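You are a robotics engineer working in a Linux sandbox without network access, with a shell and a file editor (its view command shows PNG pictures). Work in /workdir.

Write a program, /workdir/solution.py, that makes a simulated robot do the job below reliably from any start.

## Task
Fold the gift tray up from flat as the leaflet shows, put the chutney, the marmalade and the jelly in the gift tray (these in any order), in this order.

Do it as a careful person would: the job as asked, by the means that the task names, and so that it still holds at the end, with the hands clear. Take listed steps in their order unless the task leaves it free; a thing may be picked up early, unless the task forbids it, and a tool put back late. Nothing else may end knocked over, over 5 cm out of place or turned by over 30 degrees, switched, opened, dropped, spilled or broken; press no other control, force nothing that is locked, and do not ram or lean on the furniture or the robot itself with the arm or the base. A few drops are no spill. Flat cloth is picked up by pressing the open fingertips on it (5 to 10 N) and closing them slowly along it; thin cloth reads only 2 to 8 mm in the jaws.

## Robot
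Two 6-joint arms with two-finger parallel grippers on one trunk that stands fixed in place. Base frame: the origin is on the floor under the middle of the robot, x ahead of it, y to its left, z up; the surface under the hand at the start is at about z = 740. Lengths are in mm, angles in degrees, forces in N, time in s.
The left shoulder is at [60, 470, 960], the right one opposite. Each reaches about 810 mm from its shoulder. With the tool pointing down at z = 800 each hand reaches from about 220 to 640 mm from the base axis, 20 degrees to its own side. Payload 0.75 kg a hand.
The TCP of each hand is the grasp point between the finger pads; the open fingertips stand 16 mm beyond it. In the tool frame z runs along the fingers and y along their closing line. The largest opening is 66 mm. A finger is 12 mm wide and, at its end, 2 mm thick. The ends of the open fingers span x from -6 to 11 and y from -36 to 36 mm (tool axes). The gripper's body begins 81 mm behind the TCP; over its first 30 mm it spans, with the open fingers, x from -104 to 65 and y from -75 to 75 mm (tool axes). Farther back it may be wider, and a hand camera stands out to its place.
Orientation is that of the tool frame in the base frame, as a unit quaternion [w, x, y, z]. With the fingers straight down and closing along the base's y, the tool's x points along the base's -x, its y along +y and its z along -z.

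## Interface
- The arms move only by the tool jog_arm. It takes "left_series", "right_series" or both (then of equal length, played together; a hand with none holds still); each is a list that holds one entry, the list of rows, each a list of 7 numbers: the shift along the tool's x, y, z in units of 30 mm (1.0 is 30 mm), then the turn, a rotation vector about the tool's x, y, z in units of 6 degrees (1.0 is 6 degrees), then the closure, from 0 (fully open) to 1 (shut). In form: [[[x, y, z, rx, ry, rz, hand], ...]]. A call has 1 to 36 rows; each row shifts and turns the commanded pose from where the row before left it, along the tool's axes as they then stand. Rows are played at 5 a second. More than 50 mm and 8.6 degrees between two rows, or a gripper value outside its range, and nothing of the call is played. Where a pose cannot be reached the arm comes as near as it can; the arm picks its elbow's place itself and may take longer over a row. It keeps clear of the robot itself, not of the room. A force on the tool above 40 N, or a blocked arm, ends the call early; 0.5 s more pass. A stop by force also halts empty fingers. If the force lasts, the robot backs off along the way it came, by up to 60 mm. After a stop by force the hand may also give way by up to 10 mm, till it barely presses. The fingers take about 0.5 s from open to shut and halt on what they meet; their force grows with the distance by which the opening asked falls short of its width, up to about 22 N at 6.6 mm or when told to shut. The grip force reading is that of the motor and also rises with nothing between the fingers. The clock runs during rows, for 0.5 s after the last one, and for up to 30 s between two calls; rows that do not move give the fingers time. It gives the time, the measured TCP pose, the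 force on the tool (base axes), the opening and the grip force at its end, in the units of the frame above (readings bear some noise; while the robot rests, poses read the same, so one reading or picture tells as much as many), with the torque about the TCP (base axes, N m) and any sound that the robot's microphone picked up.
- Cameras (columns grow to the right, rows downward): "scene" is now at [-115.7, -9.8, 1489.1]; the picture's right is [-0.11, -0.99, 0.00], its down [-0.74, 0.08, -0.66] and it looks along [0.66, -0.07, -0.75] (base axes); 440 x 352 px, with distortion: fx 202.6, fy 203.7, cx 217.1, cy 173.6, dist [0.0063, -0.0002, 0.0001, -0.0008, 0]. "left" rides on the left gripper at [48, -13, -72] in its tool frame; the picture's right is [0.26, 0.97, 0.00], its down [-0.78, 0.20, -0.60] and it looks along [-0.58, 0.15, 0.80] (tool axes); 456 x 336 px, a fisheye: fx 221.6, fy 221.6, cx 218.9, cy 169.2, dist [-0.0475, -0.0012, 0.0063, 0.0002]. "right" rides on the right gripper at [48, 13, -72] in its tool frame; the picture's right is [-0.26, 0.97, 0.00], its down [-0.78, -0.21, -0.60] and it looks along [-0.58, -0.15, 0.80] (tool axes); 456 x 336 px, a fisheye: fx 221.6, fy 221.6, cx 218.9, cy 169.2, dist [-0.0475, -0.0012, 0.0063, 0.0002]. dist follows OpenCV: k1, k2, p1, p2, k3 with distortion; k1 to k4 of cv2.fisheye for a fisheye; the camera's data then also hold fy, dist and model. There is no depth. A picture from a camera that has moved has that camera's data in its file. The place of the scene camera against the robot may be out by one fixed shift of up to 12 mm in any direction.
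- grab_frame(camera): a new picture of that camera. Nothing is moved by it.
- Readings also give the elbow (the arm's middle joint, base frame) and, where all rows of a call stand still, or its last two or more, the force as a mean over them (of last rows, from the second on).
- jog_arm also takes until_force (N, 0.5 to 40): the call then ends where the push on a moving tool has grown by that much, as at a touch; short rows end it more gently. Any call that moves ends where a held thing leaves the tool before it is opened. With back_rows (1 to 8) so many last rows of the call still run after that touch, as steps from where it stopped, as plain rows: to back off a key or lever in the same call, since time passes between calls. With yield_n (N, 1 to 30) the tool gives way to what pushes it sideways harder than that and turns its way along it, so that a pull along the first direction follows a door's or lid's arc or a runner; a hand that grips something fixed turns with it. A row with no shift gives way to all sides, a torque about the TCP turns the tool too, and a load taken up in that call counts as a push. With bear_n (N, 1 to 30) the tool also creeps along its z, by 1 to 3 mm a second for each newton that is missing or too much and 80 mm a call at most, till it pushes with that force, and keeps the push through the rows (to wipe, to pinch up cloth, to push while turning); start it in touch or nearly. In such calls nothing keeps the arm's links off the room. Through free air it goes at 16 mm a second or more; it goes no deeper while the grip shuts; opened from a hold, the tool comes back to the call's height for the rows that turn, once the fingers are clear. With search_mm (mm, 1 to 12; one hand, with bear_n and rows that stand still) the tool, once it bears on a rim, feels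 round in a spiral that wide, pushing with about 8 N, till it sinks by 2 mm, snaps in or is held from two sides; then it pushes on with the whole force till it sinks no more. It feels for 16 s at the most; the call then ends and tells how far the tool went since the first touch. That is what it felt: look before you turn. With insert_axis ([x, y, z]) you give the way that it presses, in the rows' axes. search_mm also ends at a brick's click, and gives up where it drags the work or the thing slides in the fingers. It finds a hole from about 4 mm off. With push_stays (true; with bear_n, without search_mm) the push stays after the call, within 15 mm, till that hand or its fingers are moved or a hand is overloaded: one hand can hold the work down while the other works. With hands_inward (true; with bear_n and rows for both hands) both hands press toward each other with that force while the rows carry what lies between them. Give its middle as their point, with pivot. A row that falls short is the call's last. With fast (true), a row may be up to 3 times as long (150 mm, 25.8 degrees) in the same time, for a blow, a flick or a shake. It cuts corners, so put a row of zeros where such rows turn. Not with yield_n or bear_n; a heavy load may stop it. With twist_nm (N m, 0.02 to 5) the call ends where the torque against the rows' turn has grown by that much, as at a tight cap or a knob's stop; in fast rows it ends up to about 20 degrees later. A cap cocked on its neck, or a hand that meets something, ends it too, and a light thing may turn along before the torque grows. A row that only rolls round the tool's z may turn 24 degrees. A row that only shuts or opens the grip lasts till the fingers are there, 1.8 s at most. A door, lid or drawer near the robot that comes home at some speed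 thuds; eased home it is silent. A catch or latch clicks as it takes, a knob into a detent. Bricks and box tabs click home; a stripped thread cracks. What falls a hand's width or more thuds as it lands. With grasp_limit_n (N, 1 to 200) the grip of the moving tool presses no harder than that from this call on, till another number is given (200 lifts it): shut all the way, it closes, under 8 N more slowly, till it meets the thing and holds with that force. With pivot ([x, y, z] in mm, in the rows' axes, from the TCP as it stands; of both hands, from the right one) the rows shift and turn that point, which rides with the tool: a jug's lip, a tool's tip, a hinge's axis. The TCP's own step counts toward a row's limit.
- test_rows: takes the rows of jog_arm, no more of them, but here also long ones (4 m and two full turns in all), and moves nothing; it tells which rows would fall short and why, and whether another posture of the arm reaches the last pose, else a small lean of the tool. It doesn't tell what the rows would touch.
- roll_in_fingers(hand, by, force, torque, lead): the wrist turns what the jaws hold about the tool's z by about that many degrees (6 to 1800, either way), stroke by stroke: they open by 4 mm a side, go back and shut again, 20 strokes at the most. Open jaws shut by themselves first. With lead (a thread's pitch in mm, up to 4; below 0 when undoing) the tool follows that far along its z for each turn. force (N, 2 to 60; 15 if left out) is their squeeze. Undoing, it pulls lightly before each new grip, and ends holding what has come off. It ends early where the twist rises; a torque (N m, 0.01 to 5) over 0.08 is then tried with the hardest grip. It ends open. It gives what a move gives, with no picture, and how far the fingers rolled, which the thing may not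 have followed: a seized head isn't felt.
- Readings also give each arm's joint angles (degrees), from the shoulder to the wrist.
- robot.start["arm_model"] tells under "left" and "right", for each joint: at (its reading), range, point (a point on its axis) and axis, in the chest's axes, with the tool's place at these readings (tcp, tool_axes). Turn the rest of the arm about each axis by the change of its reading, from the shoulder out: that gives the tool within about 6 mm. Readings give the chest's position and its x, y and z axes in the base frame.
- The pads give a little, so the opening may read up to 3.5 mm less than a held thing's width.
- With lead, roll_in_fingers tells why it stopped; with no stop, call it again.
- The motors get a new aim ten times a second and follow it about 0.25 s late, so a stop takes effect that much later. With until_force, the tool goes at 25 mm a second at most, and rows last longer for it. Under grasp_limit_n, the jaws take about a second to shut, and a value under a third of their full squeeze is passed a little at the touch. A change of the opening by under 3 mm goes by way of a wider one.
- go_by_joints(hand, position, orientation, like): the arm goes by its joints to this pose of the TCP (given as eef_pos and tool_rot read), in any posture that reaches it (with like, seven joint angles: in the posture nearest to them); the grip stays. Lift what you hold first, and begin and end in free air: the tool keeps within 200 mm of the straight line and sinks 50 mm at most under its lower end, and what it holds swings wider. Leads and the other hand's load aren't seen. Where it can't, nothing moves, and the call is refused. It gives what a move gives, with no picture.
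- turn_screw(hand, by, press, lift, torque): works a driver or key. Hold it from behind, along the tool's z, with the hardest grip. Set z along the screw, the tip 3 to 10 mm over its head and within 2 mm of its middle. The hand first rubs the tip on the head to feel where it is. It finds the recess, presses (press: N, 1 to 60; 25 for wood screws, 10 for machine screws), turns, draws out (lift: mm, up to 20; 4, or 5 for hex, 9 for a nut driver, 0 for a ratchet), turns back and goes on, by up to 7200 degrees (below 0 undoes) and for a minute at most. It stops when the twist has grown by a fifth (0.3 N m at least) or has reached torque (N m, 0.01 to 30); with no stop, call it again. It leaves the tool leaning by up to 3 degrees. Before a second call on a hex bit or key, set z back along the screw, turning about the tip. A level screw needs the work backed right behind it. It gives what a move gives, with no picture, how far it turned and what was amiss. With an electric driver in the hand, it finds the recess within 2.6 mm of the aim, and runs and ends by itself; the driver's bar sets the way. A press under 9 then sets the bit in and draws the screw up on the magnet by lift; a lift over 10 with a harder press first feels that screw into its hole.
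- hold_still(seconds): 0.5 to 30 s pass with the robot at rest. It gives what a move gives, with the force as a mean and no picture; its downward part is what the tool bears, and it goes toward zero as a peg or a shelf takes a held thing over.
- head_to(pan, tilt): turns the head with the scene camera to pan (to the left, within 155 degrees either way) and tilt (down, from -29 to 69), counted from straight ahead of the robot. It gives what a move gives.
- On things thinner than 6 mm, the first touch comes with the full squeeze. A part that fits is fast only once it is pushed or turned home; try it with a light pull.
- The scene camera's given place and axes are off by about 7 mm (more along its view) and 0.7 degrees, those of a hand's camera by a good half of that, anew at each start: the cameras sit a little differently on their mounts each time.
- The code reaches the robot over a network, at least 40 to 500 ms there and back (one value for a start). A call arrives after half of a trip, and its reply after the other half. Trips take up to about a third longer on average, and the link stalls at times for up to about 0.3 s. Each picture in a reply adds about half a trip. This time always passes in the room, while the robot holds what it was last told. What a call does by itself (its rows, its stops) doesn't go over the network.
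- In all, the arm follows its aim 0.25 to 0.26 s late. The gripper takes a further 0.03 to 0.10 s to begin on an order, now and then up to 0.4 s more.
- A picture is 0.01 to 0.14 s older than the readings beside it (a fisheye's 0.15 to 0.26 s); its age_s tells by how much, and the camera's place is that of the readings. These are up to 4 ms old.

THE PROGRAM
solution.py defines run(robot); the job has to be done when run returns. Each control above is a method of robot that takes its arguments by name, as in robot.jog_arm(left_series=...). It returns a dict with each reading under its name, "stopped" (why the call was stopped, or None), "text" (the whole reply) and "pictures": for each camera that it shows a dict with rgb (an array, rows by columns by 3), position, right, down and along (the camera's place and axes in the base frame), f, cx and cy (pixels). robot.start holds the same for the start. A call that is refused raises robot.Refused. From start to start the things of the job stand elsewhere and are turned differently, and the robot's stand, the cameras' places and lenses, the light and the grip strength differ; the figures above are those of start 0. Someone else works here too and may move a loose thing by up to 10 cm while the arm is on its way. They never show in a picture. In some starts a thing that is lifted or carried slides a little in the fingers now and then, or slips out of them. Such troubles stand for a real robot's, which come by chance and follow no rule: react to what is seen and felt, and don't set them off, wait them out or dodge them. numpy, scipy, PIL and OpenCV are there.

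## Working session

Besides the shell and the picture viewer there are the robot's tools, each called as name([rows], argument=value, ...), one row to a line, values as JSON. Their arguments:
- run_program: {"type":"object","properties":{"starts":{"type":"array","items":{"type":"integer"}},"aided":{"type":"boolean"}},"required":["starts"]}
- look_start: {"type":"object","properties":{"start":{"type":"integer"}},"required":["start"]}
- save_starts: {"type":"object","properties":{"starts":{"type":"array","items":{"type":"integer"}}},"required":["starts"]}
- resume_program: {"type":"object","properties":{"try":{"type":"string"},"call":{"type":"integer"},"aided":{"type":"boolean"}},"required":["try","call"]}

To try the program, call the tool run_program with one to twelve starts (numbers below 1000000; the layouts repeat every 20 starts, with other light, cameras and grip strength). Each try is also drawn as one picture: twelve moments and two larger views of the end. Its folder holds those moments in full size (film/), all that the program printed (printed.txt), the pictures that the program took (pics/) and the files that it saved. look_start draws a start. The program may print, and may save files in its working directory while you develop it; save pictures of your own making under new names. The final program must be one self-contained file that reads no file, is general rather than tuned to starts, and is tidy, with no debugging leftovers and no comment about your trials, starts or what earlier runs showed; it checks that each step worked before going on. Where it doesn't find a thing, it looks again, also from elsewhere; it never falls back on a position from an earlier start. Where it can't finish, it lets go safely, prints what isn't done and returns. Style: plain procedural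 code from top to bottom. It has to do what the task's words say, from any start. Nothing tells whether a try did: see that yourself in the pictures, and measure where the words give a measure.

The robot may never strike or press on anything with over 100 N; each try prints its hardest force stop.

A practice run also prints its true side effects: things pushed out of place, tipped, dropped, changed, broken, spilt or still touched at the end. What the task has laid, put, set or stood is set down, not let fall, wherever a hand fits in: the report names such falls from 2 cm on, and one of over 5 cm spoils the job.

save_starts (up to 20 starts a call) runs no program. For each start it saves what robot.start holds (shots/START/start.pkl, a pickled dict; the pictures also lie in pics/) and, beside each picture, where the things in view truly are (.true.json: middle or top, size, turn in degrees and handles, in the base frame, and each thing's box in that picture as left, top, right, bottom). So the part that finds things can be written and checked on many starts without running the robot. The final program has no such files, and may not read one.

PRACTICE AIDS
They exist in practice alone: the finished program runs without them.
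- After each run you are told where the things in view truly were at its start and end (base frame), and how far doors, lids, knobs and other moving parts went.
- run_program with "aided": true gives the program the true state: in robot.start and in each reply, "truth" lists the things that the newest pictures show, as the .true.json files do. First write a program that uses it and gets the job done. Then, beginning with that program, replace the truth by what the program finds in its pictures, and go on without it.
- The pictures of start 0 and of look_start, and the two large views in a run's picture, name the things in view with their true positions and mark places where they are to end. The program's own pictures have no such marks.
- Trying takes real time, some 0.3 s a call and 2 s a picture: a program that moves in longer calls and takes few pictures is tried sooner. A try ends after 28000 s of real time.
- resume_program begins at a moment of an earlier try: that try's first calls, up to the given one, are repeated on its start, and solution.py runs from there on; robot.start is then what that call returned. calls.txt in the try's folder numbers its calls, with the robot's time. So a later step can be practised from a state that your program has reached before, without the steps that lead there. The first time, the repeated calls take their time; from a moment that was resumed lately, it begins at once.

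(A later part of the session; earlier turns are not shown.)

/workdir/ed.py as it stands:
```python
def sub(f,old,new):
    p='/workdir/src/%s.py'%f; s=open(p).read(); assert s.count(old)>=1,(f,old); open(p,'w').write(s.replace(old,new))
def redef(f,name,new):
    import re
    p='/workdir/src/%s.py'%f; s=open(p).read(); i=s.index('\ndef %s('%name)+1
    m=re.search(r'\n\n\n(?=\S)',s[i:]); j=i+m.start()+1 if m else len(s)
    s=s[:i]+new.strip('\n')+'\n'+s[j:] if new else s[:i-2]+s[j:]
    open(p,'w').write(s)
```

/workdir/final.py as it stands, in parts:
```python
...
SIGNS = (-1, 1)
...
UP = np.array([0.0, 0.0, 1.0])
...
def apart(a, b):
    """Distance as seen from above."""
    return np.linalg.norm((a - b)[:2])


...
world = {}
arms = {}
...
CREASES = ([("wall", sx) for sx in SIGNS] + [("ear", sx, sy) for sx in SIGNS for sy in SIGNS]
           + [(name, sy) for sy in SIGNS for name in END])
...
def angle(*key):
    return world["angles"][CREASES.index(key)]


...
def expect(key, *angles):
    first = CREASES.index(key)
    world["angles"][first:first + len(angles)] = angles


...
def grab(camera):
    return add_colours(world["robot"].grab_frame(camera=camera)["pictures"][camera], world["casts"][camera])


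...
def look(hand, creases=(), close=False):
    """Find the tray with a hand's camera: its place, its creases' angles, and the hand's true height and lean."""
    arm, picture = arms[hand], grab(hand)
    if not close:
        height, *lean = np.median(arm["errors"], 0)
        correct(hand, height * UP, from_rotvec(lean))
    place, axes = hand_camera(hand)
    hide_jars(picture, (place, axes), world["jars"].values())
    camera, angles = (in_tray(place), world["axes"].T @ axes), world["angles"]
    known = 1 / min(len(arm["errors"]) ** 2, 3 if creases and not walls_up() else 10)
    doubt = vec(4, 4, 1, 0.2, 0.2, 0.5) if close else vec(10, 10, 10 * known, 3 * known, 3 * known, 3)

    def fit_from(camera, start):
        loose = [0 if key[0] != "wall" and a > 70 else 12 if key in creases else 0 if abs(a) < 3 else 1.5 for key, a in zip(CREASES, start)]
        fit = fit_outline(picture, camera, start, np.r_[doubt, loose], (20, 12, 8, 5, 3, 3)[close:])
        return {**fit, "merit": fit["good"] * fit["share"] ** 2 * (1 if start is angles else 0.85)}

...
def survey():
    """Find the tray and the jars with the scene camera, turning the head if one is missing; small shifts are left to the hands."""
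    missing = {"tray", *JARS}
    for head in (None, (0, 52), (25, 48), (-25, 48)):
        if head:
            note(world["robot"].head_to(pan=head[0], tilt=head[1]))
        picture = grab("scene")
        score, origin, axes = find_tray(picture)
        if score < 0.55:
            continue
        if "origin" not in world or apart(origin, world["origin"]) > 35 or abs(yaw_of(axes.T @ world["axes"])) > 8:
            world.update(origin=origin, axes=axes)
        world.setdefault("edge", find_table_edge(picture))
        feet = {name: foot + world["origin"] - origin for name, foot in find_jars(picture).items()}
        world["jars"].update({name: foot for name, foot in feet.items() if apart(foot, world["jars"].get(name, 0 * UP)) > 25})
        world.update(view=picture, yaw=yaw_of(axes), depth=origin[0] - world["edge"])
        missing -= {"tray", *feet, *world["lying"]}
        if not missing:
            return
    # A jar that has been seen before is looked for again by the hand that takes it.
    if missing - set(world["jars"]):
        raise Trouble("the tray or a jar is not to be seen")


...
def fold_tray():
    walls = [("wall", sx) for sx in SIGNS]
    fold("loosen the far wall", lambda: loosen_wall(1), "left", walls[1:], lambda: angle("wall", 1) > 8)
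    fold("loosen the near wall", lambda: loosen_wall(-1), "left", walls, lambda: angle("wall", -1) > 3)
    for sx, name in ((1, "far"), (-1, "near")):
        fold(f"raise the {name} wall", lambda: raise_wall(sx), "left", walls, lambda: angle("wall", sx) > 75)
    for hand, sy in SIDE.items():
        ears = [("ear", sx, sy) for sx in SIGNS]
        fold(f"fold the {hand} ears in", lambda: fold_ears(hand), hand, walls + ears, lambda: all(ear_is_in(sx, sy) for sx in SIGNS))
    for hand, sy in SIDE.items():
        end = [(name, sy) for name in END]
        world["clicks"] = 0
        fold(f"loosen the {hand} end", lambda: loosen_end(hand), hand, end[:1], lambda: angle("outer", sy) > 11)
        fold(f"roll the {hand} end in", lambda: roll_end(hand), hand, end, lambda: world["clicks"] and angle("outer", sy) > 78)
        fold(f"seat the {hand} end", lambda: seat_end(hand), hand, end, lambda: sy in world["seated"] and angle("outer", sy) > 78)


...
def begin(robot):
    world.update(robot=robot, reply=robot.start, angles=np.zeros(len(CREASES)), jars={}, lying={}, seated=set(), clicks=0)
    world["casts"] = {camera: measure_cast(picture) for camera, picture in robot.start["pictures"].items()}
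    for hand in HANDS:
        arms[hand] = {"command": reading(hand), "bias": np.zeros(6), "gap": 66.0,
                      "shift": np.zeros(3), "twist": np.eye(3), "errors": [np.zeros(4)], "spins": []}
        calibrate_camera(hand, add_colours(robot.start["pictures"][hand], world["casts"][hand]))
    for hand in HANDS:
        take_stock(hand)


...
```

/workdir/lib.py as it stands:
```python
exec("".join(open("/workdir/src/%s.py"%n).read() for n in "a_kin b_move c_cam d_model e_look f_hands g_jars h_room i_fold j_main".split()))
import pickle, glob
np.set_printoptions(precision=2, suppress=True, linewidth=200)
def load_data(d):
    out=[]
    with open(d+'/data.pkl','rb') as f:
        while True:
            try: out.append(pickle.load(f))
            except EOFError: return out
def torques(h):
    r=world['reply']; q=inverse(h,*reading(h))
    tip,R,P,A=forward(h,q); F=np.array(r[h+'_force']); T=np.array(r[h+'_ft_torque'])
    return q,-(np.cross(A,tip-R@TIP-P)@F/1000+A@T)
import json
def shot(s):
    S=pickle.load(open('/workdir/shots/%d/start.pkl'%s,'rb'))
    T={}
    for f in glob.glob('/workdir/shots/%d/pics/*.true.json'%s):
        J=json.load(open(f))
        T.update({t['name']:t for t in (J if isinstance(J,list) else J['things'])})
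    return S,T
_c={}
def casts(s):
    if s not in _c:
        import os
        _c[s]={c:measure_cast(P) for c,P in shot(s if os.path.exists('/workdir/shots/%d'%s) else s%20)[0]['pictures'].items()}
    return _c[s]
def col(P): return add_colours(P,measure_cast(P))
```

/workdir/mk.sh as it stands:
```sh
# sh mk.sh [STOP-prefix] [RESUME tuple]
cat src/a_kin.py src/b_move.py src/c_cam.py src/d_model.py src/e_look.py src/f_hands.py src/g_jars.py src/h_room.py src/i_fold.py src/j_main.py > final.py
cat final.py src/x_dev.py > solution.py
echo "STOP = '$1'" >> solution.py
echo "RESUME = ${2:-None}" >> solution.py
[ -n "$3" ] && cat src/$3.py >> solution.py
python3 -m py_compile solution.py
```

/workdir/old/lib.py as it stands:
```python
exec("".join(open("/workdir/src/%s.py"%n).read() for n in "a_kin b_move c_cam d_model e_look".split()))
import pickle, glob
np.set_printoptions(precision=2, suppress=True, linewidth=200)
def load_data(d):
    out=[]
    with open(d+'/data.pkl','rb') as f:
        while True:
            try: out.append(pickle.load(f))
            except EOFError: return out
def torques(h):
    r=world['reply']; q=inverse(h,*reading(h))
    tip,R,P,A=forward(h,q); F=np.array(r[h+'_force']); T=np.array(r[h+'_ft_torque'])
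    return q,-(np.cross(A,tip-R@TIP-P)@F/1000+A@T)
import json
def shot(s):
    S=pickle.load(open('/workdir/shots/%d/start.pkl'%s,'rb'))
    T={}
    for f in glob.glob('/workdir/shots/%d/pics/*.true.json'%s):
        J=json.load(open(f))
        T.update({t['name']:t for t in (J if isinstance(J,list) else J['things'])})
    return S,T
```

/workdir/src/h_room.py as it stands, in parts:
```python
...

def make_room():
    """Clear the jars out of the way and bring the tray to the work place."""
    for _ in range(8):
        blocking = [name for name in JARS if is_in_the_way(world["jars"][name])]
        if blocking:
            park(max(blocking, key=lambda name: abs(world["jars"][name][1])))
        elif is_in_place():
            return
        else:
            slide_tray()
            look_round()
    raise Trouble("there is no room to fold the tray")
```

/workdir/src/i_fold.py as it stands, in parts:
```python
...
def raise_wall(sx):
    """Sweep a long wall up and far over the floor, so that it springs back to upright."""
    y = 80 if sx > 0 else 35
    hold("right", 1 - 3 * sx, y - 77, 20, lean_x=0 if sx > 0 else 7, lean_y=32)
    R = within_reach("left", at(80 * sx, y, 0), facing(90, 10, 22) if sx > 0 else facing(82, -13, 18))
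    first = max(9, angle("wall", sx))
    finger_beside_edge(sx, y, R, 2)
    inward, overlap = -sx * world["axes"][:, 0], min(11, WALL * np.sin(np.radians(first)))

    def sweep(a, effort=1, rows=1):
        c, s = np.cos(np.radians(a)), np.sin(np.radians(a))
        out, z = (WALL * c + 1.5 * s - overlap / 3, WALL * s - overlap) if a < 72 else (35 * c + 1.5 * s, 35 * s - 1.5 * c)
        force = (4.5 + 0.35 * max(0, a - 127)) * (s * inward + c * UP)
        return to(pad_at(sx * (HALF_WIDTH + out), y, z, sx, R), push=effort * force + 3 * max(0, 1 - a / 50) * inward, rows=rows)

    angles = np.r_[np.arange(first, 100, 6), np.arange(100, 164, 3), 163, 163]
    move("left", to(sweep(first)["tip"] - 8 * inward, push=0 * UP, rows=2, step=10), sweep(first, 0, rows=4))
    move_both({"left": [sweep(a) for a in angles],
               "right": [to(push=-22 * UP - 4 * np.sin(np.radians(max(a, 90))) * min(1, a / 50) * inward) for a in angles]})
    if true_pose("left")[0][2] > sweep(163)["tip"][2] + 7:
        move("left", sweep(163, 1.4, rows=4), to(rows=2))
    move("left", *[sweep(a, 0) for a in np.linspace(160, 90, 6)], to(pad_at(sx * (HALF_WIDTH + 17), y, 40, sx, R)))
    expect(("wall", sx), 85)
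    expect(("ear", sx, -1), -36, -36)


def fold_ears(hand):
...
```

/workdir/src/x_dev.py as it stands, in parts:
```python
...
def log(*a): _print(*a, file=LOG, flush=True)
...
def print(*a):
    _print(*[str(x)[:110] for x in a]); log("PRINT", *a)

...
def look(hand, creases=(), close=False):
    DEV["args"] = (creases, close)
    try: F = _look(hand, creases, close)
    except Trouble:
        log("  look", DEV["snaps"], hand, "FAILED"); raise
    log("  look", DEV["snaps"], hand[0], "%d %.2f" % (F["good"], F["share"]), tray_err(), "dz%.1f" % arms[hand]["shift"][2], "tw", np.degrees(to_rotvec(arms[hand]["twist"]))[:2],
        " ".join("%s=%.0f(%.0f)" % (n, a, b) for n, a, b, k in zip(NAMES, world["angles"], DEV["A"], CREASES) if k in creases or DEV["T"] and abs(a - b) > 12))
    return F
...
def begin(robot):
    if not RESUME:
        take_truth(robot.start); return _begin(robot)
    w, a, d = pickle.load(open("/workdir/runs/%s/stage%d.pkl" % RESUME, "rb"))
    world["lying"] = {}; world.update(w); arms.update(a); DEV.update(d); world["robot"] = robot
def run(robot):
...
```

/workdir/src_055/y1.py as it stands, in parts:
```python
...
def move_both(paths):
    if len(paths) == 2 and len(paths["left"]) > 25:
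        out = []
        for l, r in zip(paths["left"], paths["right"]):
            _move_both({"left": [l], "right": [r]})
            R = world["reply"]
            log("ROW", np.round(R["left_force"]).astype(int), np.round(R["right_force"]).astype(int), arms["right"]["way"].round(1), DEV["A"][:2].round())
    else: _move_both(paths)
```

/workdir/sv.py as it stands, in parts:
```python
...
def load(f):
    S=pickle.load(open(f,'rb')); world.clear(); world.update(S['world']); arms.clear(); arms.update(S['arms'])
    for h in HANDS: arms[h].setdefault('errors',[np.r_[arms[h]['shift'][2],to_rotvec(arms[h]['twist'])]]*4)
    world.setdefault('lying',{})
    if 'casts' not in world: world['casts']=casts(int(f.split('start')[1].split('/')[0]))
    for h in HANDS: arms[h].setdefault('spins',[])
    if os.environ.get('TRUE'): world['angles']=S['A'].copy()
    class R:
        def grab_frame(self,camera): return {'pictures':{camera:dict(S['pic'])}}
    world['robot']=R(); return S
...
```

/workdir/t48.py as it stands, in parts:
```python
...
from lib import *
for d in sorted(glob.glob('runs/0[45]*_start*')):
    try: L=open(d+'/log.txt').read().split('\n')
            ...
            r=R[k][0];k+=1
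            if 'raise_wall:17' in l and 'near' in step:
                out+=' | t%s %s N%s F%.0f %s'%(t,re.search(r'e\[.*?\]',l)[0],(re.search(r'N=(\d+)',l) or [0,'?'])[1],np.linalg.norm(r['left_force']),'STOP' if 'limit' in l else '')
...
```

```bash
cd /workdir; grep "limit" runs/04[0-9]*/printed.txt runs/05*/printed.txt | cut -c6-120 | sed 's/printed.txt//'; python3 - <<'E'
import glob,re
for d in sorted(glob.glob('/workdir/runs/04[3-8]*_start*')+glob.glob('/workdir/runs/058*')):
    try: L=open(d+'/log.txt').read().split('\n')
    except: continue
    step='';o=[]
    for l in L:
        if l.startswith('=='): step=l
        if l.startswith('  touch l') and ('wall' in step): o.append(step[3]+step.split()[3][0]+l.split()[-1])
    if len(o)>3: print(d[14:],*o[-4:])
E
```

```text
040_start107/:raise the far wall: stopped in row 16 (right hand): the force on the tool passed its limit
040_start107/:raise the near wall: stopped in row 3 (right hand): the force on the tool passed its limit
040_start112/:raise the far wall: stopped in row 13 (right hand): the force on the tool passed its limit
040_start123/:raise the far wall: stopped in row 13 (right hand): the force on the tool passed its limit
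041_start109/:raise the near wall: stopped in row 22 (right hand): the force on the tool passed its limi
041_start115/:raise the near wall: stopped in row 3 (right hand): the force on the tool passed its limit
043_start109/:fold the right ears in: stopped in row 25 (right hand): the force on the tool passed its l
043_start150/:raise the far wall: stopped in row 19 (right hand): the force on the tool passed its limit
043_start150/:fold the left ears in: stopped in row 23 (left hand): the force on the tool passed its lim
043_start154/:roll the left end in: stopped in row 4 (right hand): the force on the tool passed its limi
044_start156/:roll the right end in: stopped in row 5 (right hand): the force on the tool passed its lim
044_start156/:roll the right end in: stopped in row 6 (right hand): the force on the tool passed its lim
044_start156/:roll the right end in: stopped in row 9 (right hand): the force on the tool passed its lim
044_start156/:roll the right end in: stopped in row 10 (right hand): the force on the tool passed its li
044_start156/:roll the right end in: stopped in row 24 (right hand): the force on the tool passed its li
044_start161/:raise the far wall: stopped in row 28 (right hand): the force on the tool passed its limit
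044_start161/:fold the left ears in: stopped in row 27 (right hand): the force on the tool passed its li
044_start172/:raise the far wall: stopped in row 15 (right hand): the force on the tool passed its limit
044_start175/:raise the far wall: stopped in row 20 (right hand): the force on the tool passed its limit
044_start175/:raise the near wall: stopped in row 3 (right hand): the force on the tool passed its limit
044_start177/:raise the near wall: stopped in row 14 (right hand): the force on the tool passed its limi
048_start180/:roll the left end in: stopped in row 5 (right hand): the force on the tool passed its limi
048_start181/:raise the near wall: stopped in row 13 (right hand): the force on the tool passed its limi
048_start185/:raise the far wall: stopped in row 6 (right hand): the force on the tool passed its limit 
048_start187/:raise the far wall: stopped in row 28 (right hand): the force on the tool passed its limit
055_start200/:raise the far wall: stopped in row 3 (right hand): the force on the tool passed its limit 
055_start203/:roll the right end in: stopped in row 8 (right hand): the force on the tool passed its lim
055_start210/:raise the far wall: stopped in row 26 (right hand): the force on the tool passed its limit
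056_start213/:raise the far wall: stopped in row 21 (right hand): the force on the tool passed its limit
056_start213/:seat the left end: stopped in row 3 (right hand): the force on the tool passed its limit a
056_start216/:raise the near wall: stopped in row 8 (right hand): the force on the tool passed its limit
058_start236/:raise the near wall: stopped in row 36 (left hand): the force on the tool passed its limit
058_start256/:raise the near wall: stopped in row 36 (left hand): the force on the tool passed its limit
043_start109 lf1.7 ln2.0 rf0.6 rn4.6
043_start111 lf-0.0 ln2.6 rf7.0 rn0.0
043_start142 lf0.3 ln2.9 rf2.9 rn2.8
043_start143 lf2.2 ln3.2 rf4.2 rn5.9
043_start144 lf1.1 ln0.2 rf-0.4 rn5.1
043_start145 lf1.6 ln6.3 rf6.8 rn1.8
043_start146 lf1.8 ln2.3 rf1.0 rn6.2
043_start147 lf1.3 ln3.7 rf7.9 rn2.6
043_start148 lf2.6 ln5.3 rf7.8 rn3.9
043_start150 rf6.0 rf6.5 rf5.7 rn5.7
043_start154 lf2.9 ln4.1 rf5.3 rn1.9
044_start156 lf-3.8 ln8.3 rf9.0 rn0.0
044_start160 lf2.6 ln4.7 rf5.9 rn3.9
044_start161 rf7.6 rf1.9 rf9.3 rn-0.9
044_start162 lf0.7 ln2.2 rf2.1 rn3.4
044_start166 lf0.8 ln2.0 rf0.6 rn5.1
044_start172 ln3.2 rf5.9 rf5.9 rn1.5
044_start173 lf1.1 ln2.5 rf2.9 rn2.7
044_start174 lf2.1 ln4.8 rf5.8 rn1.9
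044_start175 rf9.9 rf4.3 rn2.5 rn2.3
044_start177 ln1.5 rf1.5 rn2.9 rn3.9
044_start178 lf1.4 ln2.5 rf7.0 rn3.2
044_start179 lf-0.3 ln1.2 rf0.9 rn3.8
048_start180 lf0.4 ln2.6 rf3.8 rn0.9
048_start181 rf7.9 rn0.1 rn2.0 rn1.7
048_start182 lf-0.3 ln1.9 rf1.9 rn1.2
048_start183 lf0.9 ln2.8 rf2.7 rn4.4
048_start184 lf1.5 ln0.8 rf-0.4 rn5.2
048_start185 ln5.2 rf6.9 rf6.7 rn0.3
048_start186 lf1.0 ln1.9 rf1.3 rn6.0
048_start187 rf7.8 rf2.2 rf8.5 rn1.6
048_start188 lf3.3 ln5.7 rf7.7 rn4.0
048_start189 lf2.4 ln0.4 rf-0.0 rn5.3
048_start190 ln3.4 rf4.5 rf5.0 rn4.1
048_start191 lf0.7 ln2.2 rf6.8 rn0.1
058_start156 lf-3.5 ln6.8 rf6.9 rn0.0
058_start216 lf-4.0 ln7.2 rf7.5 rn0.0
058_start236 ln5.5 rf6.0 rn0.0 rn1.7
058_start256 lf-3.4 ln7.9 rf8.1 rn0.0
```

```bash
cd /workdir && cat > t49.py <<'E'
import glob,pickle,re,numpy as np
from lib import *
np.set_printoptions(precision=0,suppress=True)
for d in sorted(glob.glob('runs/0[45]*_start*')):
    try: L=open(d+'/log.txt').read().split('\n')
    except: continue
    if int(d[5:8])<44: continue
    R=[]
    try:
        f=open(d+'/data.pkl','rb')
        while True: R.append(pickle.load(f))
    except Exception: pass
    calls=[i for i,l in enumerate(L) if l.startswith('#')]
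    if len(calls)!=len(R): continue
    step='';out='';k=0
    for l in L:
        if l.startswith('=='): step=l
        if l.startswith('#'):
            r=R[k][0];k+=1
            if 'raise_wall:1' in l and 'far' in step:
                out+=' | %s%s'%(np.round(r['right_force']).astype(int),'STOP' if 'limit' in l else '')
    if out: print(d[5:],re.sub(' +',' ',out)[:130])
E
python3 t49.py | tail -30; grep -h "limit" runs/048_start187/log.txt | head -3; python3 - <<'E'
import pickle,sys
sys.path.insert(0,'/workdir')
from lib import *
f=open('/workdir/runs/048_start187/data.pkl','rb')
while True:
    r,a=pickle.load(f)
    if r['stopped']: print(r['text']); break
E
```

```text
044_start156  | [ 6 6 22] | [ 4 5 23] | [ 4 6 22] | [ 2 2 24]
044_start160  | [ 6 7 19] | [-3 -1 22] | [-3 0 22] | [ 0 2 22]
044_start161  | [ 4 4 21] | [0 1 1]STOP | [ 5 7 19] | [-1 2 20] | [ 0 2 20]
044_start162  | [ 4 7 18] | [ 1 5 22] | [ 2 4 21] | [ 1 6 21]
044_start166  | [ 7 7 20] | [ 3 4 24] | [ 1 3 25] | [ 1 3 24]
044_start172  | [ 5 4 20] | [0 0 0]STOP | [ 5 7 19] | [ 4 5 20] | [ 1 4 22]
044_start173  | [ 2 4 21] | [ 3 3 22] | [ 3 3 25] | [ 1 4 24]
044_start174  | [ 3 5 20] | [ 1 3 21] | [ 1 2 21] | [ 0 2 21]
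044_start175  | [ 3 4 20] | [ 2 6 23] | [ 2 5 23] | [ 2 5 23] | [ 4 5 19] | [2 3 0]STOP | [ 3 4 20] | [ 2 2 23] | [ 2 3 25]
044_start177  | [ 4 4 20] | [-2 1 20] | [-2 2 20] | [-2 1 21]
044_start178  | [ 2 3 18] | [ 4 6 22] | [ 4 5 22] | [ 3 4 22]
044_start179  | [ 3 5 20] | [-1 2 23] | [-2 0 21] | [-1 2 22]
048_start180  | [ 6 7 19] | [ 1 4 21] | [ 2 3 22] | [ 1 4 22]
048_start181  | [ 5 6 20] | [ 4 6 22] | [ 6 6 21] | [ 5 7 21]
048_start182  | [ 7 7 19] | [-2 0 22] | [-3 -1 24] | [-2 0 24]
048_start183  | [ 2 3 20] | [ 4 6 21] | [ 2 7 20] | [ 2 6 22]
048_start184  | [ 2 3 20] | [-1 1 21] | [ 0 1 21] | [-1 1 20]
048_start185  | [ 6 7 20] | [0 2 3]STOP | [ 4 7 21] | [ 3 6 22] | [ 3 4 22] | [ 1 3 22]
048_start186  | [ 4 3 21] | [ 5 7 22] | [ 4 6 23] | [ 3 5 23]
048_start187  | [ 4 6 20] | [0 1 2]STOP | [ 4 3 20] | [ 6 8 23] | [ 5 8 24]
048_start188  | [ 5 6 19] | [ 4 6 22] | [ 3 5 23] | [ 2 4 23]
048_start189  | [ 5 4 20] | [ 6 8 21] | [ 5 7 23] | [ 4 6 21]
048_start190  | [ 4 3 22] | [ 1 4 26] | [ 2 5 25] | [ 2 5 24] | [ 6 5 20] | [ 3 4 23] | [ 1 5 24]
048_start191  | [ 4 3 20] | [ 0 0 23] | [-1 1 22] | [ 0 1 24]
052_start190  | [ 5 5 20] | [ 2 5 24] | [ 3 7 25] | [ 6 6 19] | [-3 1 23]
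058_start156  | [ 5 7 20] | [-4 -2 21] | [-4 -2 23]
058_start216  | [ 4 5 22] | [ 5 7 22] | [ 4 7 23]
058_start236  | [ 4 7 20] | [ 1 4 21] | [ 1 4 22]
058_start256  | [ 3 6 22] | [ 4 7 22] | [ 4 6 23]
#136 raise_wall:17 l[3 81 36] e[9 1 19] w66 r[-9 3 7] e[-1 4 4] w14 | F=131 Lo=0 !! ['stopped in row 28 (right hand): the force on the tool passed its limit at 40 N (the readings are from after th']
PRINT raise the far wall: stopped in row 28 (right hand): the force on the tool passed its limit at 40 N (the readings are from after the stop); the commanded pose is now the measured one
clock: 301.0
left_eef_pos: [399.2, 86.4, 797.4]
left_tool_rot: [0.222, 0.71, -0.663, 0.086]
left_force: [0.1, 0.7, 2.3]
left_ft_torque: [0.02, -0.25, -0.01]
left_width: 66.0
left_finger_force: 0.0
left_joint angles: [38.6, 39.6, 0.0, 87.0, 35.0, 50.6, 110.4]
left_elbow: [244.9, 321.9, 1153.2]
right_eef_pos: [392.5, -10.9, 758.2]
right_tool_rot: [0.005, -0.013, 0.963, 0.267]
right_force: [-0.1, 1.2, 1.6]
right_ft_torque: [-0.02, 0.0, -0.1]
right_width: 13.7
right_finger_force: 0.1
right_joint angles: [47.0, 46.4, 0.0, 84.0, 40.5, 32.5, 14.0]
right_elbow: [235.9, -281.2, 1124.1]
left joints allow a turn about the tool's z of: [280.0, -60.0]
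right joints allow a turn about the tool's z of: [160.0, -190.0]
chest position: [-0.1, -0.0, 960.1]
chest axes: [[1.0, 0.0, 0.0001], [0.0, 1.0, 0.0], [-0.0001, 0.0, 1.0]]
head pan, tilt: [-10.7, 44.8]
stops so far: 1, the hardest at 40 N
stopped in row 28 (right hand): the force on the tool passed its limit at 40 N (the readings are from after the stop); the commanded pose is now the measured one
```

```bash
cd /workdir && grep -h "limit at" runs/04[0-9]*/log.txt runs/05*/log.txt | grep -v PRINT | sed 's/!!.*row/ row/; s/: the force.*//' | cut -c1-150
```

```text
#130 raise_wall:16 l[21 57 39] e[28 2 20] w66 r[-11 -22 7] e[-2 4 4] w0 | F=50 @[367 -20 13]  row 16 (right hand)
#191 raise_wall:16 l[-73 38 12] e[-75 -3 -8] w66 r[-1 -19 7] e[1 4 4] w0 | N=13 @[388 3 0]  row 3 (right hand)
#103 raise_wall:16 l[35 55 38] e[41 0 19] w66 r[-4 -21 7] e[-2 5 4] w13 | F=69 @[388 4 2]  row 13 (right hand)
#105 raise_wall:16 l[32 56 40] e[38 1 21] w66 r[4 -20 7] e[0 5 4] w0 | F=48 @[380 -5 14]  row 13 (right hand)
#128 raise_wall:17 l[-19 40 43] e[-22 -2 22] w66 r[5 -11 6] e[-1 1 3] w0 | N=62 @[413 -13 -8]  row 22 (right hand)
#130 raise_wall:17 l[-72 37 12] e[-75 -4 -9] w66 r[-4 -23 7] e[-2 2 4] w0 | N=15 @[401 -7 -8]  row 3 (right hand)
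#167 fold_ears:16 r[-23 -142 5] e[24 -53 -4] w0 | nr=48 @[409 17 8]  row 25 (right hand)
#187 raise_wall:17 l[7 80 40] e[13 -2 23] w66 r[-4 9 7] e[-1 3 4] w0 | F=95 @[388 -1 -1]  row 19 (right hand)
#249 fold_ears:16 l[-28 150 8] e[19 61 -1] w0 | nl=33 @[384 -17 -4]  row 23 (left hand)
#378 roll_end:35 l[9 133 6] e[9 24 -6] w20 | nl=90 fl=90 @[396 3 0]  row 4 (right hand)
#399 roll_end:38 r[-10 -124 16] e[-10 -9 -44] w37 | Ro=72 Rr=9 @[422 13 7]  row 5 (right hand)
#420 roll_end:33 r[2 -114 46] e[2 4 34] w41 | Rr=91 Ri=18  row 6 (right hand)
#438 roll_end:28 r[3 -112 48] e[3 -3 36] w32 | fr=100 Ro=62 Rr=79 Ri=38 @[422 29 6]  row 9 (right hand)
#456 roll_end:28 r[2 -105 46] e[2 4 34] w40 | nr=90 Ro=90 Rr=-0 Ri=73  row 10 (right hand)
#477 roll_end:28 r[1 -102 48] e[1 7 36] w35 | Ro=76 Rr=89 Ri=21  row 24 (right hand)
#90 raise_wall:17 l[1 80 34] e[8 0 17] w66 r[-8 -3 8] e[2 4 5] w0 | F=133  row 28 (right hand)
#175 fold_ears:16 l[-21 124 7] e[26 35 -3] w0 | nl=93 @[399 -13 3]  row 27 (right hand)
#110 raise_wall:17 l[26 80 41] e[32 0 24] w66 r[-4 5 7] e[-3 3 4] w0 | F=48 @[373 -1 8]  row 15 (right hand)
#158 raise_wall:17 l[2 76 40] e[9 -4 23] w66 r[-1 6 7] e[0 3 4] w0 | F=83 @[377 -6 4]  row 20 (right hand)
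#198 slide_tray:16 l[6 61 4] e[-22 -8 1] w0 r[1 -57 4] e[-13 -5 1] w0 |  row 3 (right hand)
#150 raise_wall:17 l[-37 30 39] e[-42 0 19] w66 r[-3 -52 7] e[2 1 4] w0 | N=47 @[405 -25 -2]  row 14 (right hand)
#199 roll_end:32 l[-4 113 17] e[-4 -5 -9] w17 | Lr=80 Li=86 @[403 -8 -2]  row 5 (right hand)
#111 raise_wall:17 l[-39 29 41] e[-45 -1 21] w66 r[-11 -65 8] e[4 4 5] w0 | N=44 @[423 7 -1]  row 13 (right hand)
#114 raise_wall:17 l[59 81 21] e[65 0 4] w66 r[-8 -5 8] e[0 3 5] w0 | F=24 @[408 7 6]  row 6 (right hand)
#136 raise_wall:17 l[3 81 36] e[9 1 19] w66 r[-9 3 7] e[-1 4 4] w14 | F=131 Lo=0  row 28 (right hand)
#129 raise_wall:17 l[-3 26 31] e[-8 -4 11] w66 r[2 -57 3] e[5 0 0] w0 | N=145 nr=-31 nl=-31 @[428 12 0]  row 36 (left hand)
#147 raise_wall:17 l[-3 27 29] e[-9 -3 9] w66 r[-2 -58 3] e[4 2 0] w0 | N=149 nr=-40 nl=-40  row 36 (left hand)
```

```bash
cd /workdir && python3 - <<'E'
from ed import *
sub('e_look','''    arm, picture = arms[hand], grab(hand)
    if not close:''','''    arm, picture, creases = arms[hand], grab(hand), creases or world["unsure"]
    if not close:''')
sub('e_look','''        return {**fit, "merit": fit["good"] * fit["share"] ** 2 * (1 if start is angles else 0.85)}''',
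'''        possible = fit["angles"][:2].min() > -10
        return {**fit, "merit": possible * fit["good"] * fit["share"] ** 2 * (1 if start is angles else 0.85)}''')
sub('j_main','''        make_room()
        if tries:
''','''        world["unsure"] = creases if tries else []
        make_room()
        world["unsure"] = []
        if tries:
''')
sub('j_main','jars={}, lying={},','unsure=[], jars={}, lying={},')
sub('i_fold','''    y = 80 if sx > 0 else 35
''','''    y, lever = (80, 35) if sx > 0 else (35, 38)
''')
sub('i_fold','(35 * c + 1.5 * s, 35 * s - 1.5 * c)','(lever * c + 1.5 * s, lever * s - 1.5 * c)')
sub('x_dev','world["lying"] = {};','world["lying"] = {}; world["unsure"] = [];')
E
sed -i "s/world.setdefault('lying',{})/world.setdefault('lying',{}); world.setdefault('unsure',[])/" sv.py
sh mk.sh ""; cat lib.py | head -20; cat > t47.py <<'E'
from sv import *
W=[('wall',-1),('wall',1)]
for f in ['058_start256/snap_037','058_start256/snap_041','058_start256/snap_045']+['058_start236/snap_0%d'%n for n in (33,34,35,37)]:
    S=load('runs/%s.pkl'%f); world['unsure']=W
    try: F=look(S['cam'],*S['args']); print(f,F['good'],round(F['share'],2),world['angles'].round()[:6], S['A'].round()[:6], (world['origin'][:2]-S['T']['gift tray']['centre'][:2]).round())
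    except Trouble: print(f,'FAIL')
E
python3 t47.py
```

```text
exec("".join(open("/workdir/src/%s.py"%n).read() for n in "a_kin b_move c_cam d_model e_look f_hands g_jars h_room i_fold j_main".split()))
import pickle, glob
np.set_printoptions(precision=2, suppress=True, linewidth=200)
def load_data(d):
    out=[]
    with open(d+'/data.pkl','rb') as f:
        while True:
            try: out.append(pickle.load(f))
            except EOFError: return out
def torques(h):
    r=world['reply']; q=inverse(h,*reading(h))
    tip,R,P,A=forward(h,q); F=np.array(r[h+'_force']); T=np.array(r[h+'_ft_torque'])
    return q,-(np.cross(A,tip-R@TIP-P)@F/1000+A@T)
import json
def shot(s):
    S=pickle.load(open('/workdir/shots/%d/start.pkl'%s,'rb'))
    T={}
    for f in glob.glob('/workdir/shots/%d/pics/*.true.json'%s):
        J=json.load(open(f))
        T.update({t['name']:t for t in (J if isinstance(J,list) else J['things'])})
058_start256/snap_037 200 0.95 [ 82.  83.   0.   0. -30. -32.] [ 82.  84. -17. -17. -33. -31.] [6. 0.]
058_start256/snap_041 245 0.88 [ 86.  83.   0.   0. -31. -32.] [ 82.  84. -17. -17. -33. -31.] [ 5. -0.]
058_start256/snap_045 194 0.95 [ 84.  83.   0.   0. -30. -32.] [ 82.  84. -17. -17. -33. -31.] [6. 0.]
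058_start236/snap_033 114 0.88 [ 74.  85.   0.   0. -36. -37.] [ 81.  86. -15. -15. -36. -35.] [1. 1.]
058_start236/snap_034 88 0.76 [  9.  85.   0.   0. -37. -37.] [ 80.  86. -15. -15. -36. -35.] [ 1. -5.]
058_start236/snap_035 126 0.97 [ 79.  85.   0.   0. -37. -37.] [ 80.  86. -15. -15. -36. -35.] [-5. -0.]
058_start236/snap_037 121 0.95 [ 78.  85.   0.   0. -37. -37.] [ 80.  86. -15. -15. -36. -35.] [-3. -1.]
```

```bash
cd /workdir && sh lg.sh 058_start236 "== roll the left" 50 150; cat src/g_jars.py
```

```text
== roll the left end in call 269 t=736
  look 66 r 112 0.98 err[-1 -3 -1] dz0.2 tw [ 0.5 -2.3] 
  touch r 1.0
  look 67 l 130 0.98 err[-4 -1 -1] dz-1.6 tw [ 4.  -1.4] 
#279 roll_end:18 l[1 239 13] e[1 0 -1] w20 | 
  touch l 0.5
#282 roll_end:29 l[1 145 83] e[1 36 68] w66 | nl=89 Lo=89 Lr=12 Li=8 
#283 roll_end:29 l[2 108 16] e[2 -2 1] w28 | N=83 F=83 fl=89 Lr=80 Li=72 
#284 roll_end:32 l[1 116 22] e[1 -1 -4] w10 | Lr=68 Li=111 !! ['stopped in row 7 (left hand): the held thing left the tool; the commanded pose is now 
#285 roll_end:32 r[5 -11 3] e[0 0 0] w0 | 
#286 roll_end:32 l[0 117 24] e[0 -1 -2] w10 | 
#287 roll_end:35 l[0 116 26] e[0 -1 0] w8 | 
#288 roll_end:36 l[1 116 23] e[1 -2 11] w9 | Lr=73 Li=107 
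#289 roll_end:38 l[1 109 16] e[1 -1 1] w28 | Li=105 
#290 roll_end:32 l[2 116 30] e[2 -1 4] w11 | @[430 15 -4] 
#291 roll_end:35 l[1 116 30] e[1 -1 4] w9 | Li=108 
#292 roll_end:36 l[3 116 25] e[3 -2 13] w9 | Lr=77 Li=103 
#293 roll_end:38 l[1 109 17] e[1 -1 2] w28 | 
#294 roll_end:32 l[2 116 28] e[2 -2 2] w10 | Lr=74 Li=105 
#295 roll_end:35 l[2 116 28] e[2 -2 2] w8 | 
#296 roll_end:36 l[3 116 28] e[3 -2 16] w9 | Lr=76 
#297 roll_end:38 l[2 108 17] e[2 -2 2] w28 | Li=103 
#298 roll_end:41 l[2 115 61] e[2 0 1] w48 | 
  look 68 l 117 0.91 err[-6 -2 -1] dz0.1 tw [ 3.9 -1.2] Lo=58(90) Lr=49(76) Li=56(103)
PRINT roll the left end in: not done yet
  look 70 l 121 0.98 err[-6 -2 -1] dz-0.6 tw [ 4.  -1.3] Lo=90(90) Lr=90(76) Li=90(103)
  look 71 r 96 0.97 err[ 0 -3 -1] dz0.7 tw [ 0.5 -2.4] Lr=90(76) Li=90(103)
  touch r 1.5
  look 72 l 126 0.99 err[-5 -2 -1] dz-0.8 tw [ 3.9 -1.3] Lr=90(76) Li=90(103)
#318 roll_end:29 l[2 113 40] e[2 3 25] w36 | Lr=75 @[431 10 -5] 
#319 roll_end:29 l[-2 111 12] e[-2 1 -3] w28 | Li=105 
#320 roll_end:32 l[2 115 30] e[2 -3 4] w11 | Lr=73 
#321 roll_end:35 l[2 115 30] e[2 -2 4] w8 | Li=107 
#322 roll_end:36 l[2 115 29] e[2 -3 17] w9 | Lr=78 Li=103 
#323 roll_end:38 l[2 109 17] e[2 -1 2] w28 | 
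#324 roll_end:32 l[3 115 31] e[3 -2 5] w10 | Lr=75 Li=104 
#325 roll_end:35 l[3 115 31] e[3 -2 5] w9 | 
#326 roll_end:36 l[4 115 25] e[4 -3 13] w9 | Lr=80 Li=101 !! ['heard: click, click']
#327 roll_end:38 l[2 108 16] e[2 -2 1] w28 | Lr=78 
#328 roll_end:41 l[1 114 59] e[1 -1 -1] w48 | 
  look 73 l 121 0.97 err[-5 -1 -1] dz-0.9 tw [ 4.1 -1.3] Lo=90(89) Lr=90(78) Li=90(101)
== seat the left end call 330 t=896
  look 75 l 127 0.82 err[-5 -1 -1] dz0.3 tw [ 3.9 -1.4] 
#335 seat_end:5 l[2 113 57] e[2 -2 1] w64 | 
#336 settle:10 l[1 114 55] e[1 -1 -1] w64 | 
#337 settle:10 l[0 115 55] e[0 0 -1] w64 | 
#338 settle:10 l[1 116 56] e[1 1 0] w64 | 
#339 seat_end:7 l[1 115 61] e[1 0 1] w64 | Lr=84 Li=95 
  look 76 l 113 0.97 err[-6 -2 -1] dz-0.5 tw [ 4.  -1.2] Lo=90(89) Lr=90(84) Li=90(95)
== loosen the right end call 341 t=922


# ---- Handling the jars

def grip_point(foot, R):
    return foot + 46 * UP + 12 * R[:, 2]


def view_point(hand, foot, R):
    """Where the fingertips are just clear of a jar's lid and the camera is high enough to see it."""
    return grip_point(foot, R) + max(42, 67 - R[2] @ arms[hand]["camera"][0]) * UP


def others(name):
    return [foot for other, foot in world["jars"].items() if other != name]


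def wall_distance(point):
    """How far a point is from the line of the tray's walls, seen from above; below zero inside."""
    beyond = np.abs(in_tray(point)[:2]) - [61, 116]
    return np.linalg.norm(np.maximum(beyond, 0)) + min(beyond.max(), 0)


def best_grip(hand, name, foot, lean):
    """Cost and tool axes of the best spin for holding a jar here: in reach, the fingers and the camera clear."""
    grips = []
    for spin in range(-75, 76, 15):
        R = rot("z", bearing(hand, foot) + spin) @ rot("y", -lean) @ DOWN
        fingers, camera = [foot + 38 * s * R[:, 1] for s in SIGNS], grip_point(foot, R) + R @ vec(55, 0, -90)
        gaps = [apart(part, other) - JAR_RADIUS - 12 for part in fingers + [camera] * (lean > 25) for other in others(name)]
        gaps += [abs(wall_distance(finger)) - 8 for finger in fingers if walls_up()]
        spare = ease(hand, grip_point(foot, R), R)
        fouls = lean > 45 and min(wall_distance(foot), wall_distance(camera), *[apart(camera, other) - JAR_RADIUS for other in others(name)]) < 45
        grips.append((abs(spin) / 10 + 2 * max(0, 15 - min(gaps)) + max(0, 35 - spare) / 5 + 1000 * (spare < 10 or fouls), R))
    return min(grips, key=lambda grip: grip[0])


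def plan_carry(name, spot):
    """The hand, and its axes at the jar and at the spot, for moving a jar upright; None if out of reach."""
    plans = []
    for hand in HANDS:
        for lean in range(0, 70, 5):
            (cost, R), (spot_cost, spot_R) = [best_grip(hand, name, foot, lean) for foot in (world["jars"][name], spot)]
            plans.append((cost + spot_cost + abs(lean - 15) / 5 + 4 * max(0, lean - 45), hand, R, spot_R))
    cost, *plan = min(plans, key=lambda plan: plan[0])
    return plan if cost < 1000 else None


def check_grip(hand, name):
    if not holds_jar(hand):
        # It counts as fallen over till it is seen to stand.
        world["jars"][name] = on_table(true_pose(hand)[0])
        world["lying"].setdefault(name, rot("z", bearing(hand, world["jars"][name]))[:, 0])
        raise Trouble(f"the {name} is not in the {hand} hand")


def pick_up(hand, name, R):
    move(hand, *route(hand, view_point(hand, world["jars"][name], R) + 13 * UP, R))
    look_at_jar(hand, name)
    for _ in range(4):
        if spare_reach(hand, grip_point(world["jars"][name], R), R) < 3:
            raise Trouble(f"the {name} is too far off for this grip")
        move(hand, to(view_point(hand, world["jars"][name], R), step=15), to(rows=2))
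        settle(hand, within=2)
        if look_at_jar(hand, name) < 6:
            break
    if name in world["lying"]:
        raise Trouble(f"the {name} lies on its side")
    tip = grip_point(world["jars"][name], R)
    move(hand, to(tip + 36 * UP, rows=2), to(tip, step=8), to())
    jaws(hand, 0)
    check_grip(hand, name)


def carry(hand, name, spot, R):
    """Carry the held jar to over a spot, just so high that it clears what is in its way even if it slides in the fingers."""
    tip, start_R = arms[hand]["goal"]
    start = tip - grip_point(0, start_R)
    parts = np.linspace(0, 1, 2 + int(apart(start, spot) / 18))
    feet = [on_table(start + t * (spot - start)) for t in parts]
    turns = [start_R @ from_rotvec(t * to_rotvec(start_R.T @ R)) for t in parts]
    heights = []
    for foot, turn in zip(feet, turns):
        near_jar = any(apart(foot + s * turn[:, 1], other) < 57 for s in (-24, 0, 24) for other in others(name))
        near_wall = walls_up() and wall_distance(foot) < (50 if len(world["seated"]) == 2 else 150)
        heights.append(max(42, 82 * near_wall, 98 * near_jar))
    heights = [max(h - 1.2 * apart(foot, other) for h, other in zip(heights, feet)) for foot in feet]
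    move(hand, *[to(grip_point(foot + h * UP, turn), turn, step=22) for foot, turn, h in zip(feet, turns, heights)], to(rows=2))
    check_grip(hand, name)
    world["jars"][name] = fit_lid(grab(hand), hand_camera(hand), true_pose(hand)[0] - grip_point(0, R), lower=34)[0]
    arms[hand]["slip"] = max(0, (true_pose(hand)[0] - grip_point(world["jars"][name], R))[2])


def set_down(hand, name, spot):
    """Stand the held jar on a spot and let it go; tells whether the spot was free."""
    tip, R = arms[hand]["goal"]
    down, start = grip_point(spot, R), 22 + arms[hand]["slip"]
    move(hand, to(vec(down[0], down[1], tip[2]), step=12), to(down + start * UP, step=8), to())
    if true_pose(hand)[0][2] > down[2] + start + 14:
        move(hand, to(tip, step=12))
        return False
    lower_jar(hand, down[2])
    check_grip(hand, name)
    move(hand, to(gap=66, rows=3), to(rows=2), to(view_point(hand, spot, R) + 6 * UP, step=12), to(rows=2))
    world["jars"][name] = on_table(spot)
    return True


def lying_grip(name):
    """The hand, and its axes, for taking a lying jar across its body, leaning no more than the reach asks for."""
    place, axis = world["jars"][name], world["lying"][name]
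    hand = min(HANDS, key=lambda hand: apart(place, shoulder(hand)))
    outward = rot("z", bearing(hand, place))[:, 0]
    for lean in np.arange(0, 1, 0.04):
        z = unit(lean * outward - UP)
        y = unit(np.cross(axis if axis @ outward > 0 else -axis, z))
        R = np.c_[np.cross(y, z), y, z]
        if spare_reach(hand, place + 15 * UP, R) > 25:
            break
    return hand, R


def plan_turn(hand, name):
    """A free spot, and level axes there, with room on both sides for the hand to swing a jar upright."""
    plans = []
    for spot in free_spots(name, 10, 520)[::3]:
        for spin in (-90, -65, 65, 90):
            level = rot("z", bearing(hand, spot) + spin)
            swept = [spot + along * level[:, 0] for along in (-140, -70, 70, 140)]
            room = [apart(part, other) - 60 for part in swept for other in others(name)]
            room += [min(wall_distance(part) - 30, 520 - part[0]) for part in swept]
            spare = min(ease(hand, spot + 20 * UP, level @ rot("y", -lean) @ DOWN) for lean in (55, 10, -30))
            plans.append((min(*room, 40) + 10 * min(spare, 22), spot, level))
    if not plans:
        raise Trouble(f"there is no free place for the {name}")
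    return max(plans, key=lambda plan: plan[0])[1:]


def stand_up(name):
    """If a jar lies on its side, lay it on a free spot, take it again with the hand leaning to its lid, and swing it upright."""
    for _ in range(3):
        if name in world["lying"]:
            hand, R = lying_grip(name)
            move_both({hand: route(hand, world["jars"][name] + 80 * UP, R), OTHER[hand]: route_aside(OTHER[hand])})
            look_at_jar(hand, name)
    if name not in world["lying"]:
        return
    place, axis = world["jars"][name], world["lying"][name]

    def across(place, R, height=0):
        return place + (JAR_RADIUS + height) * UP + min(12, 20 - 35 * abs(R[2, 1])) * R[:, 2]

    def finger_room(place):
        return min([8] + [wall_distance(place + 36 * s * R[:, 1]) * np.sign(wall_distance(place)) for s in SIGNS if walls_up()])

    place = max((on_table(place + shift * R[:, 1]) for shift in (0, -8, 8, -16, 16)), key=finger_room)
    move(hand, to(across(place, R, 48), step=12), to(across(place, R), step=6), to())
    jaws(hand, 0)
    check_grip(hand, name)
    spot, level = plan_turn(hand, name)
    lid_side = -np.sign(axis @ R[:, 0])
    leans = np.degrees(np.arcsin(lid_side * axis @ R[:, 2])), 12.5 - 42.5 * lid_side, 12.5 + 42.5 * lid_side
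    laid, first, last = [level @ rot("y", -lean) @ DOWN for lean in leans]
    move(hand, *route(hand, across(spot, laid, 20), laid, 0), to(across(spot, laid, 1), step=5), to())
    move(hand, to(gap=66, rows=3), to(across(spot, first), first), to())
    jaws(hand, 0)
    check_grip(hand, name)
    move(hand, to(across(spot, first, 30), step=10), to(across(spot, last, 35), last), to())
    arms[hand]["slip"] = 0
    if not set_down(hand, name, spot - 15 * UP):
        raise Trouble(f"the {name} found no place to stand")
    del world["lying"][name]


def move_jar(name, spot, into_tray=False):
    """Stand a jar on a spot, or else back where it stood."""
    stand_up(name)
    plan = plan_carry(name, spot)
    if not plan:
        raise Trouble(f"the {name} is out of reach")
    hand, R, spot_R = plan
    slot = in_tray(spot)
    pick_up(hand, name, R)
    home = world["jars"][name]
    try:
        carry(hand, name, spot, spot_R)
        for _ in range(3 * into_tray):
            look(hand)
            spot = at(*slot)
            if apart(spot, world["jars"][name]) < 25:
                break
            carry(hand, name, spot, spot_R)
        stands = set_down(hand, name, spot)
    except Trouble:
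        check_grip(hand, name)
        take_stock(hand)
        stands = False
    if not stands:
        carry(hand, name, home, R)
        set_down(hand, name, home)
        raise Trouble(f"the {name} found no place to stand")
    look_at_jar(hand, name)


def is_packed(name):
    return wall_distance(world["jars"][name]) < -12 and name not in world["lying"]


def pack(name, y):
    """Stand a jar in the tray, at this place along it or as near as the other jars allow."""
    def merit(spot):
        return 5 * min([56] + [apart(spot, other) for other in others(name)]) - apart(spot, at(0, y, 0))

    if not is_packed(name):
        spot = max((at(across, along, CARD) for across in (0, -16, 16) for along in range(-72, 73, 6)), key=merit)
        # The flat grip that reaches a far jar doesn't fit into the tray, so such a jar is fetched first.
        if not plan_carry(name, spot):
            park(name)
        move_jar(name, spot, into_tray=True)
    return is_packed(name)
```

```bash
cd /workdir && python3 - <<'E'
from ed import *
sub('i_fold','''    expect(("ear", sx, -1), -36, -36)
''','''    expect(("ear", sx, -1), -36, -36)
    world["swept"].add(sx)
''')
sub('j_main','lambda: angle("wall", sx) > 75)','lambda: sx in world["swept"] and angle("wall", sx) > 75)')
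sub('j_main','''np.zeros(len(CREASES)), unsure=[], jars={}, lying={}, seated=set(), clicks=0)''','''np.zeros(len(CREASES)), unsure=[],
                 swept=set(), seated=set(), clicks=0, jars={}, lying={})''')
sub('x_dev','world["unsure"] = [];','world["unsure"] = []; world["swept"] = {s for s in SIGNS if w["angles"][(s + 1) // 2] > 75};')
E
sh mk.sh ""; grep -B6 -A12 "too far" runs/058_start216/log.txt | grep -v "take_stock\|let_go" | cut -c1-150 | head -50
```

```text
  look 64 r 247 0.94 err[ 5 -4 -1] dz1.0 tw [ 0.5 -2. ] Ro=90(89) Rr=90(89) Ri=90(90)
== put the marmalade in call 278 t=791
#279 look_round:1 l[-150 409 220] e[-2 0 0] w66 r[-116 -451 220] e[-2 0 0] w65 | 
  survey 65 err[ 5 -4 -1] depth 101 [ 13 -14] [-45  14] [ 0 -1] 
#281 pick_up:1 r[198 -268 86] e[-3 -1 -4] w65 | 
  jar 66 r marmalade moved 51.4 err [ 3. -4.] dz6.8 
PRINT put the marmalade in: the marmalade is too far off for this grip
#289 look_round:1 l[-146 407 219] e[2 -1 -1] w66 r[-116 -451 220] e[-2 0 0] w65 | 
  survey 67 err[ 5 -4 -1] depth 102 [ 13 -14] [-45  11] [ 0 -1] 
#291 pick_up:1 r[198 -270 86] e[-3 -1 -3] w65 | 
  jar 68 r marmalade moved 50.4 err [ 4. -3.] dz6.6 
PRINT put the marmalade in: the marmalade is too far off for this grip
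#299 look_round:1 l[-149 407 220] e[-1 -1 0] w66 r[-116 -451 221] e[-2 0 1] w65 | 
  survey 69 err[ 5 -4 -1] depth 102 [ 13 -14] [-45  11] [ 0 -1] 
#301 pick_up:1 r[199 -270 88] e[-2 0 -2] w65 | 
  jar 70 r marmalade moved 47.7 err [ 1. -4.] dz4.8 
#303 pick_up:6 r[246 -282 76] e[-1 0 -1] w65 | 
  jar 71 r marmalade moved 1.3 err [ 1. -2.] dz4.6 
```

```bash
cd /workdir && python3 - <<'E'
from ed import *
sub('e_look','''        world["jars"].update({name: foot for name, foot in feet.items() if apart(foot, world["jars"].get(name, 0 * UP)) > 25})
''','''        for name, foot in feet.items():
            if all(apart(foot, known.get(name, 0 * UP)) > 25 for known in (world["jars"], world["sighted"])):
                world["jars"][name] = foot
            world["sighted"][name] = foot
''')
sub('j_main','jars={}, lying={})','jars={}, sighted={}, lying={})')
sub('x_dev','world["unsure"] = [];','world["unsure"] = []; world["sighted"] = {};')
E
sh mk.sh ""
```

```text
(no output)
```

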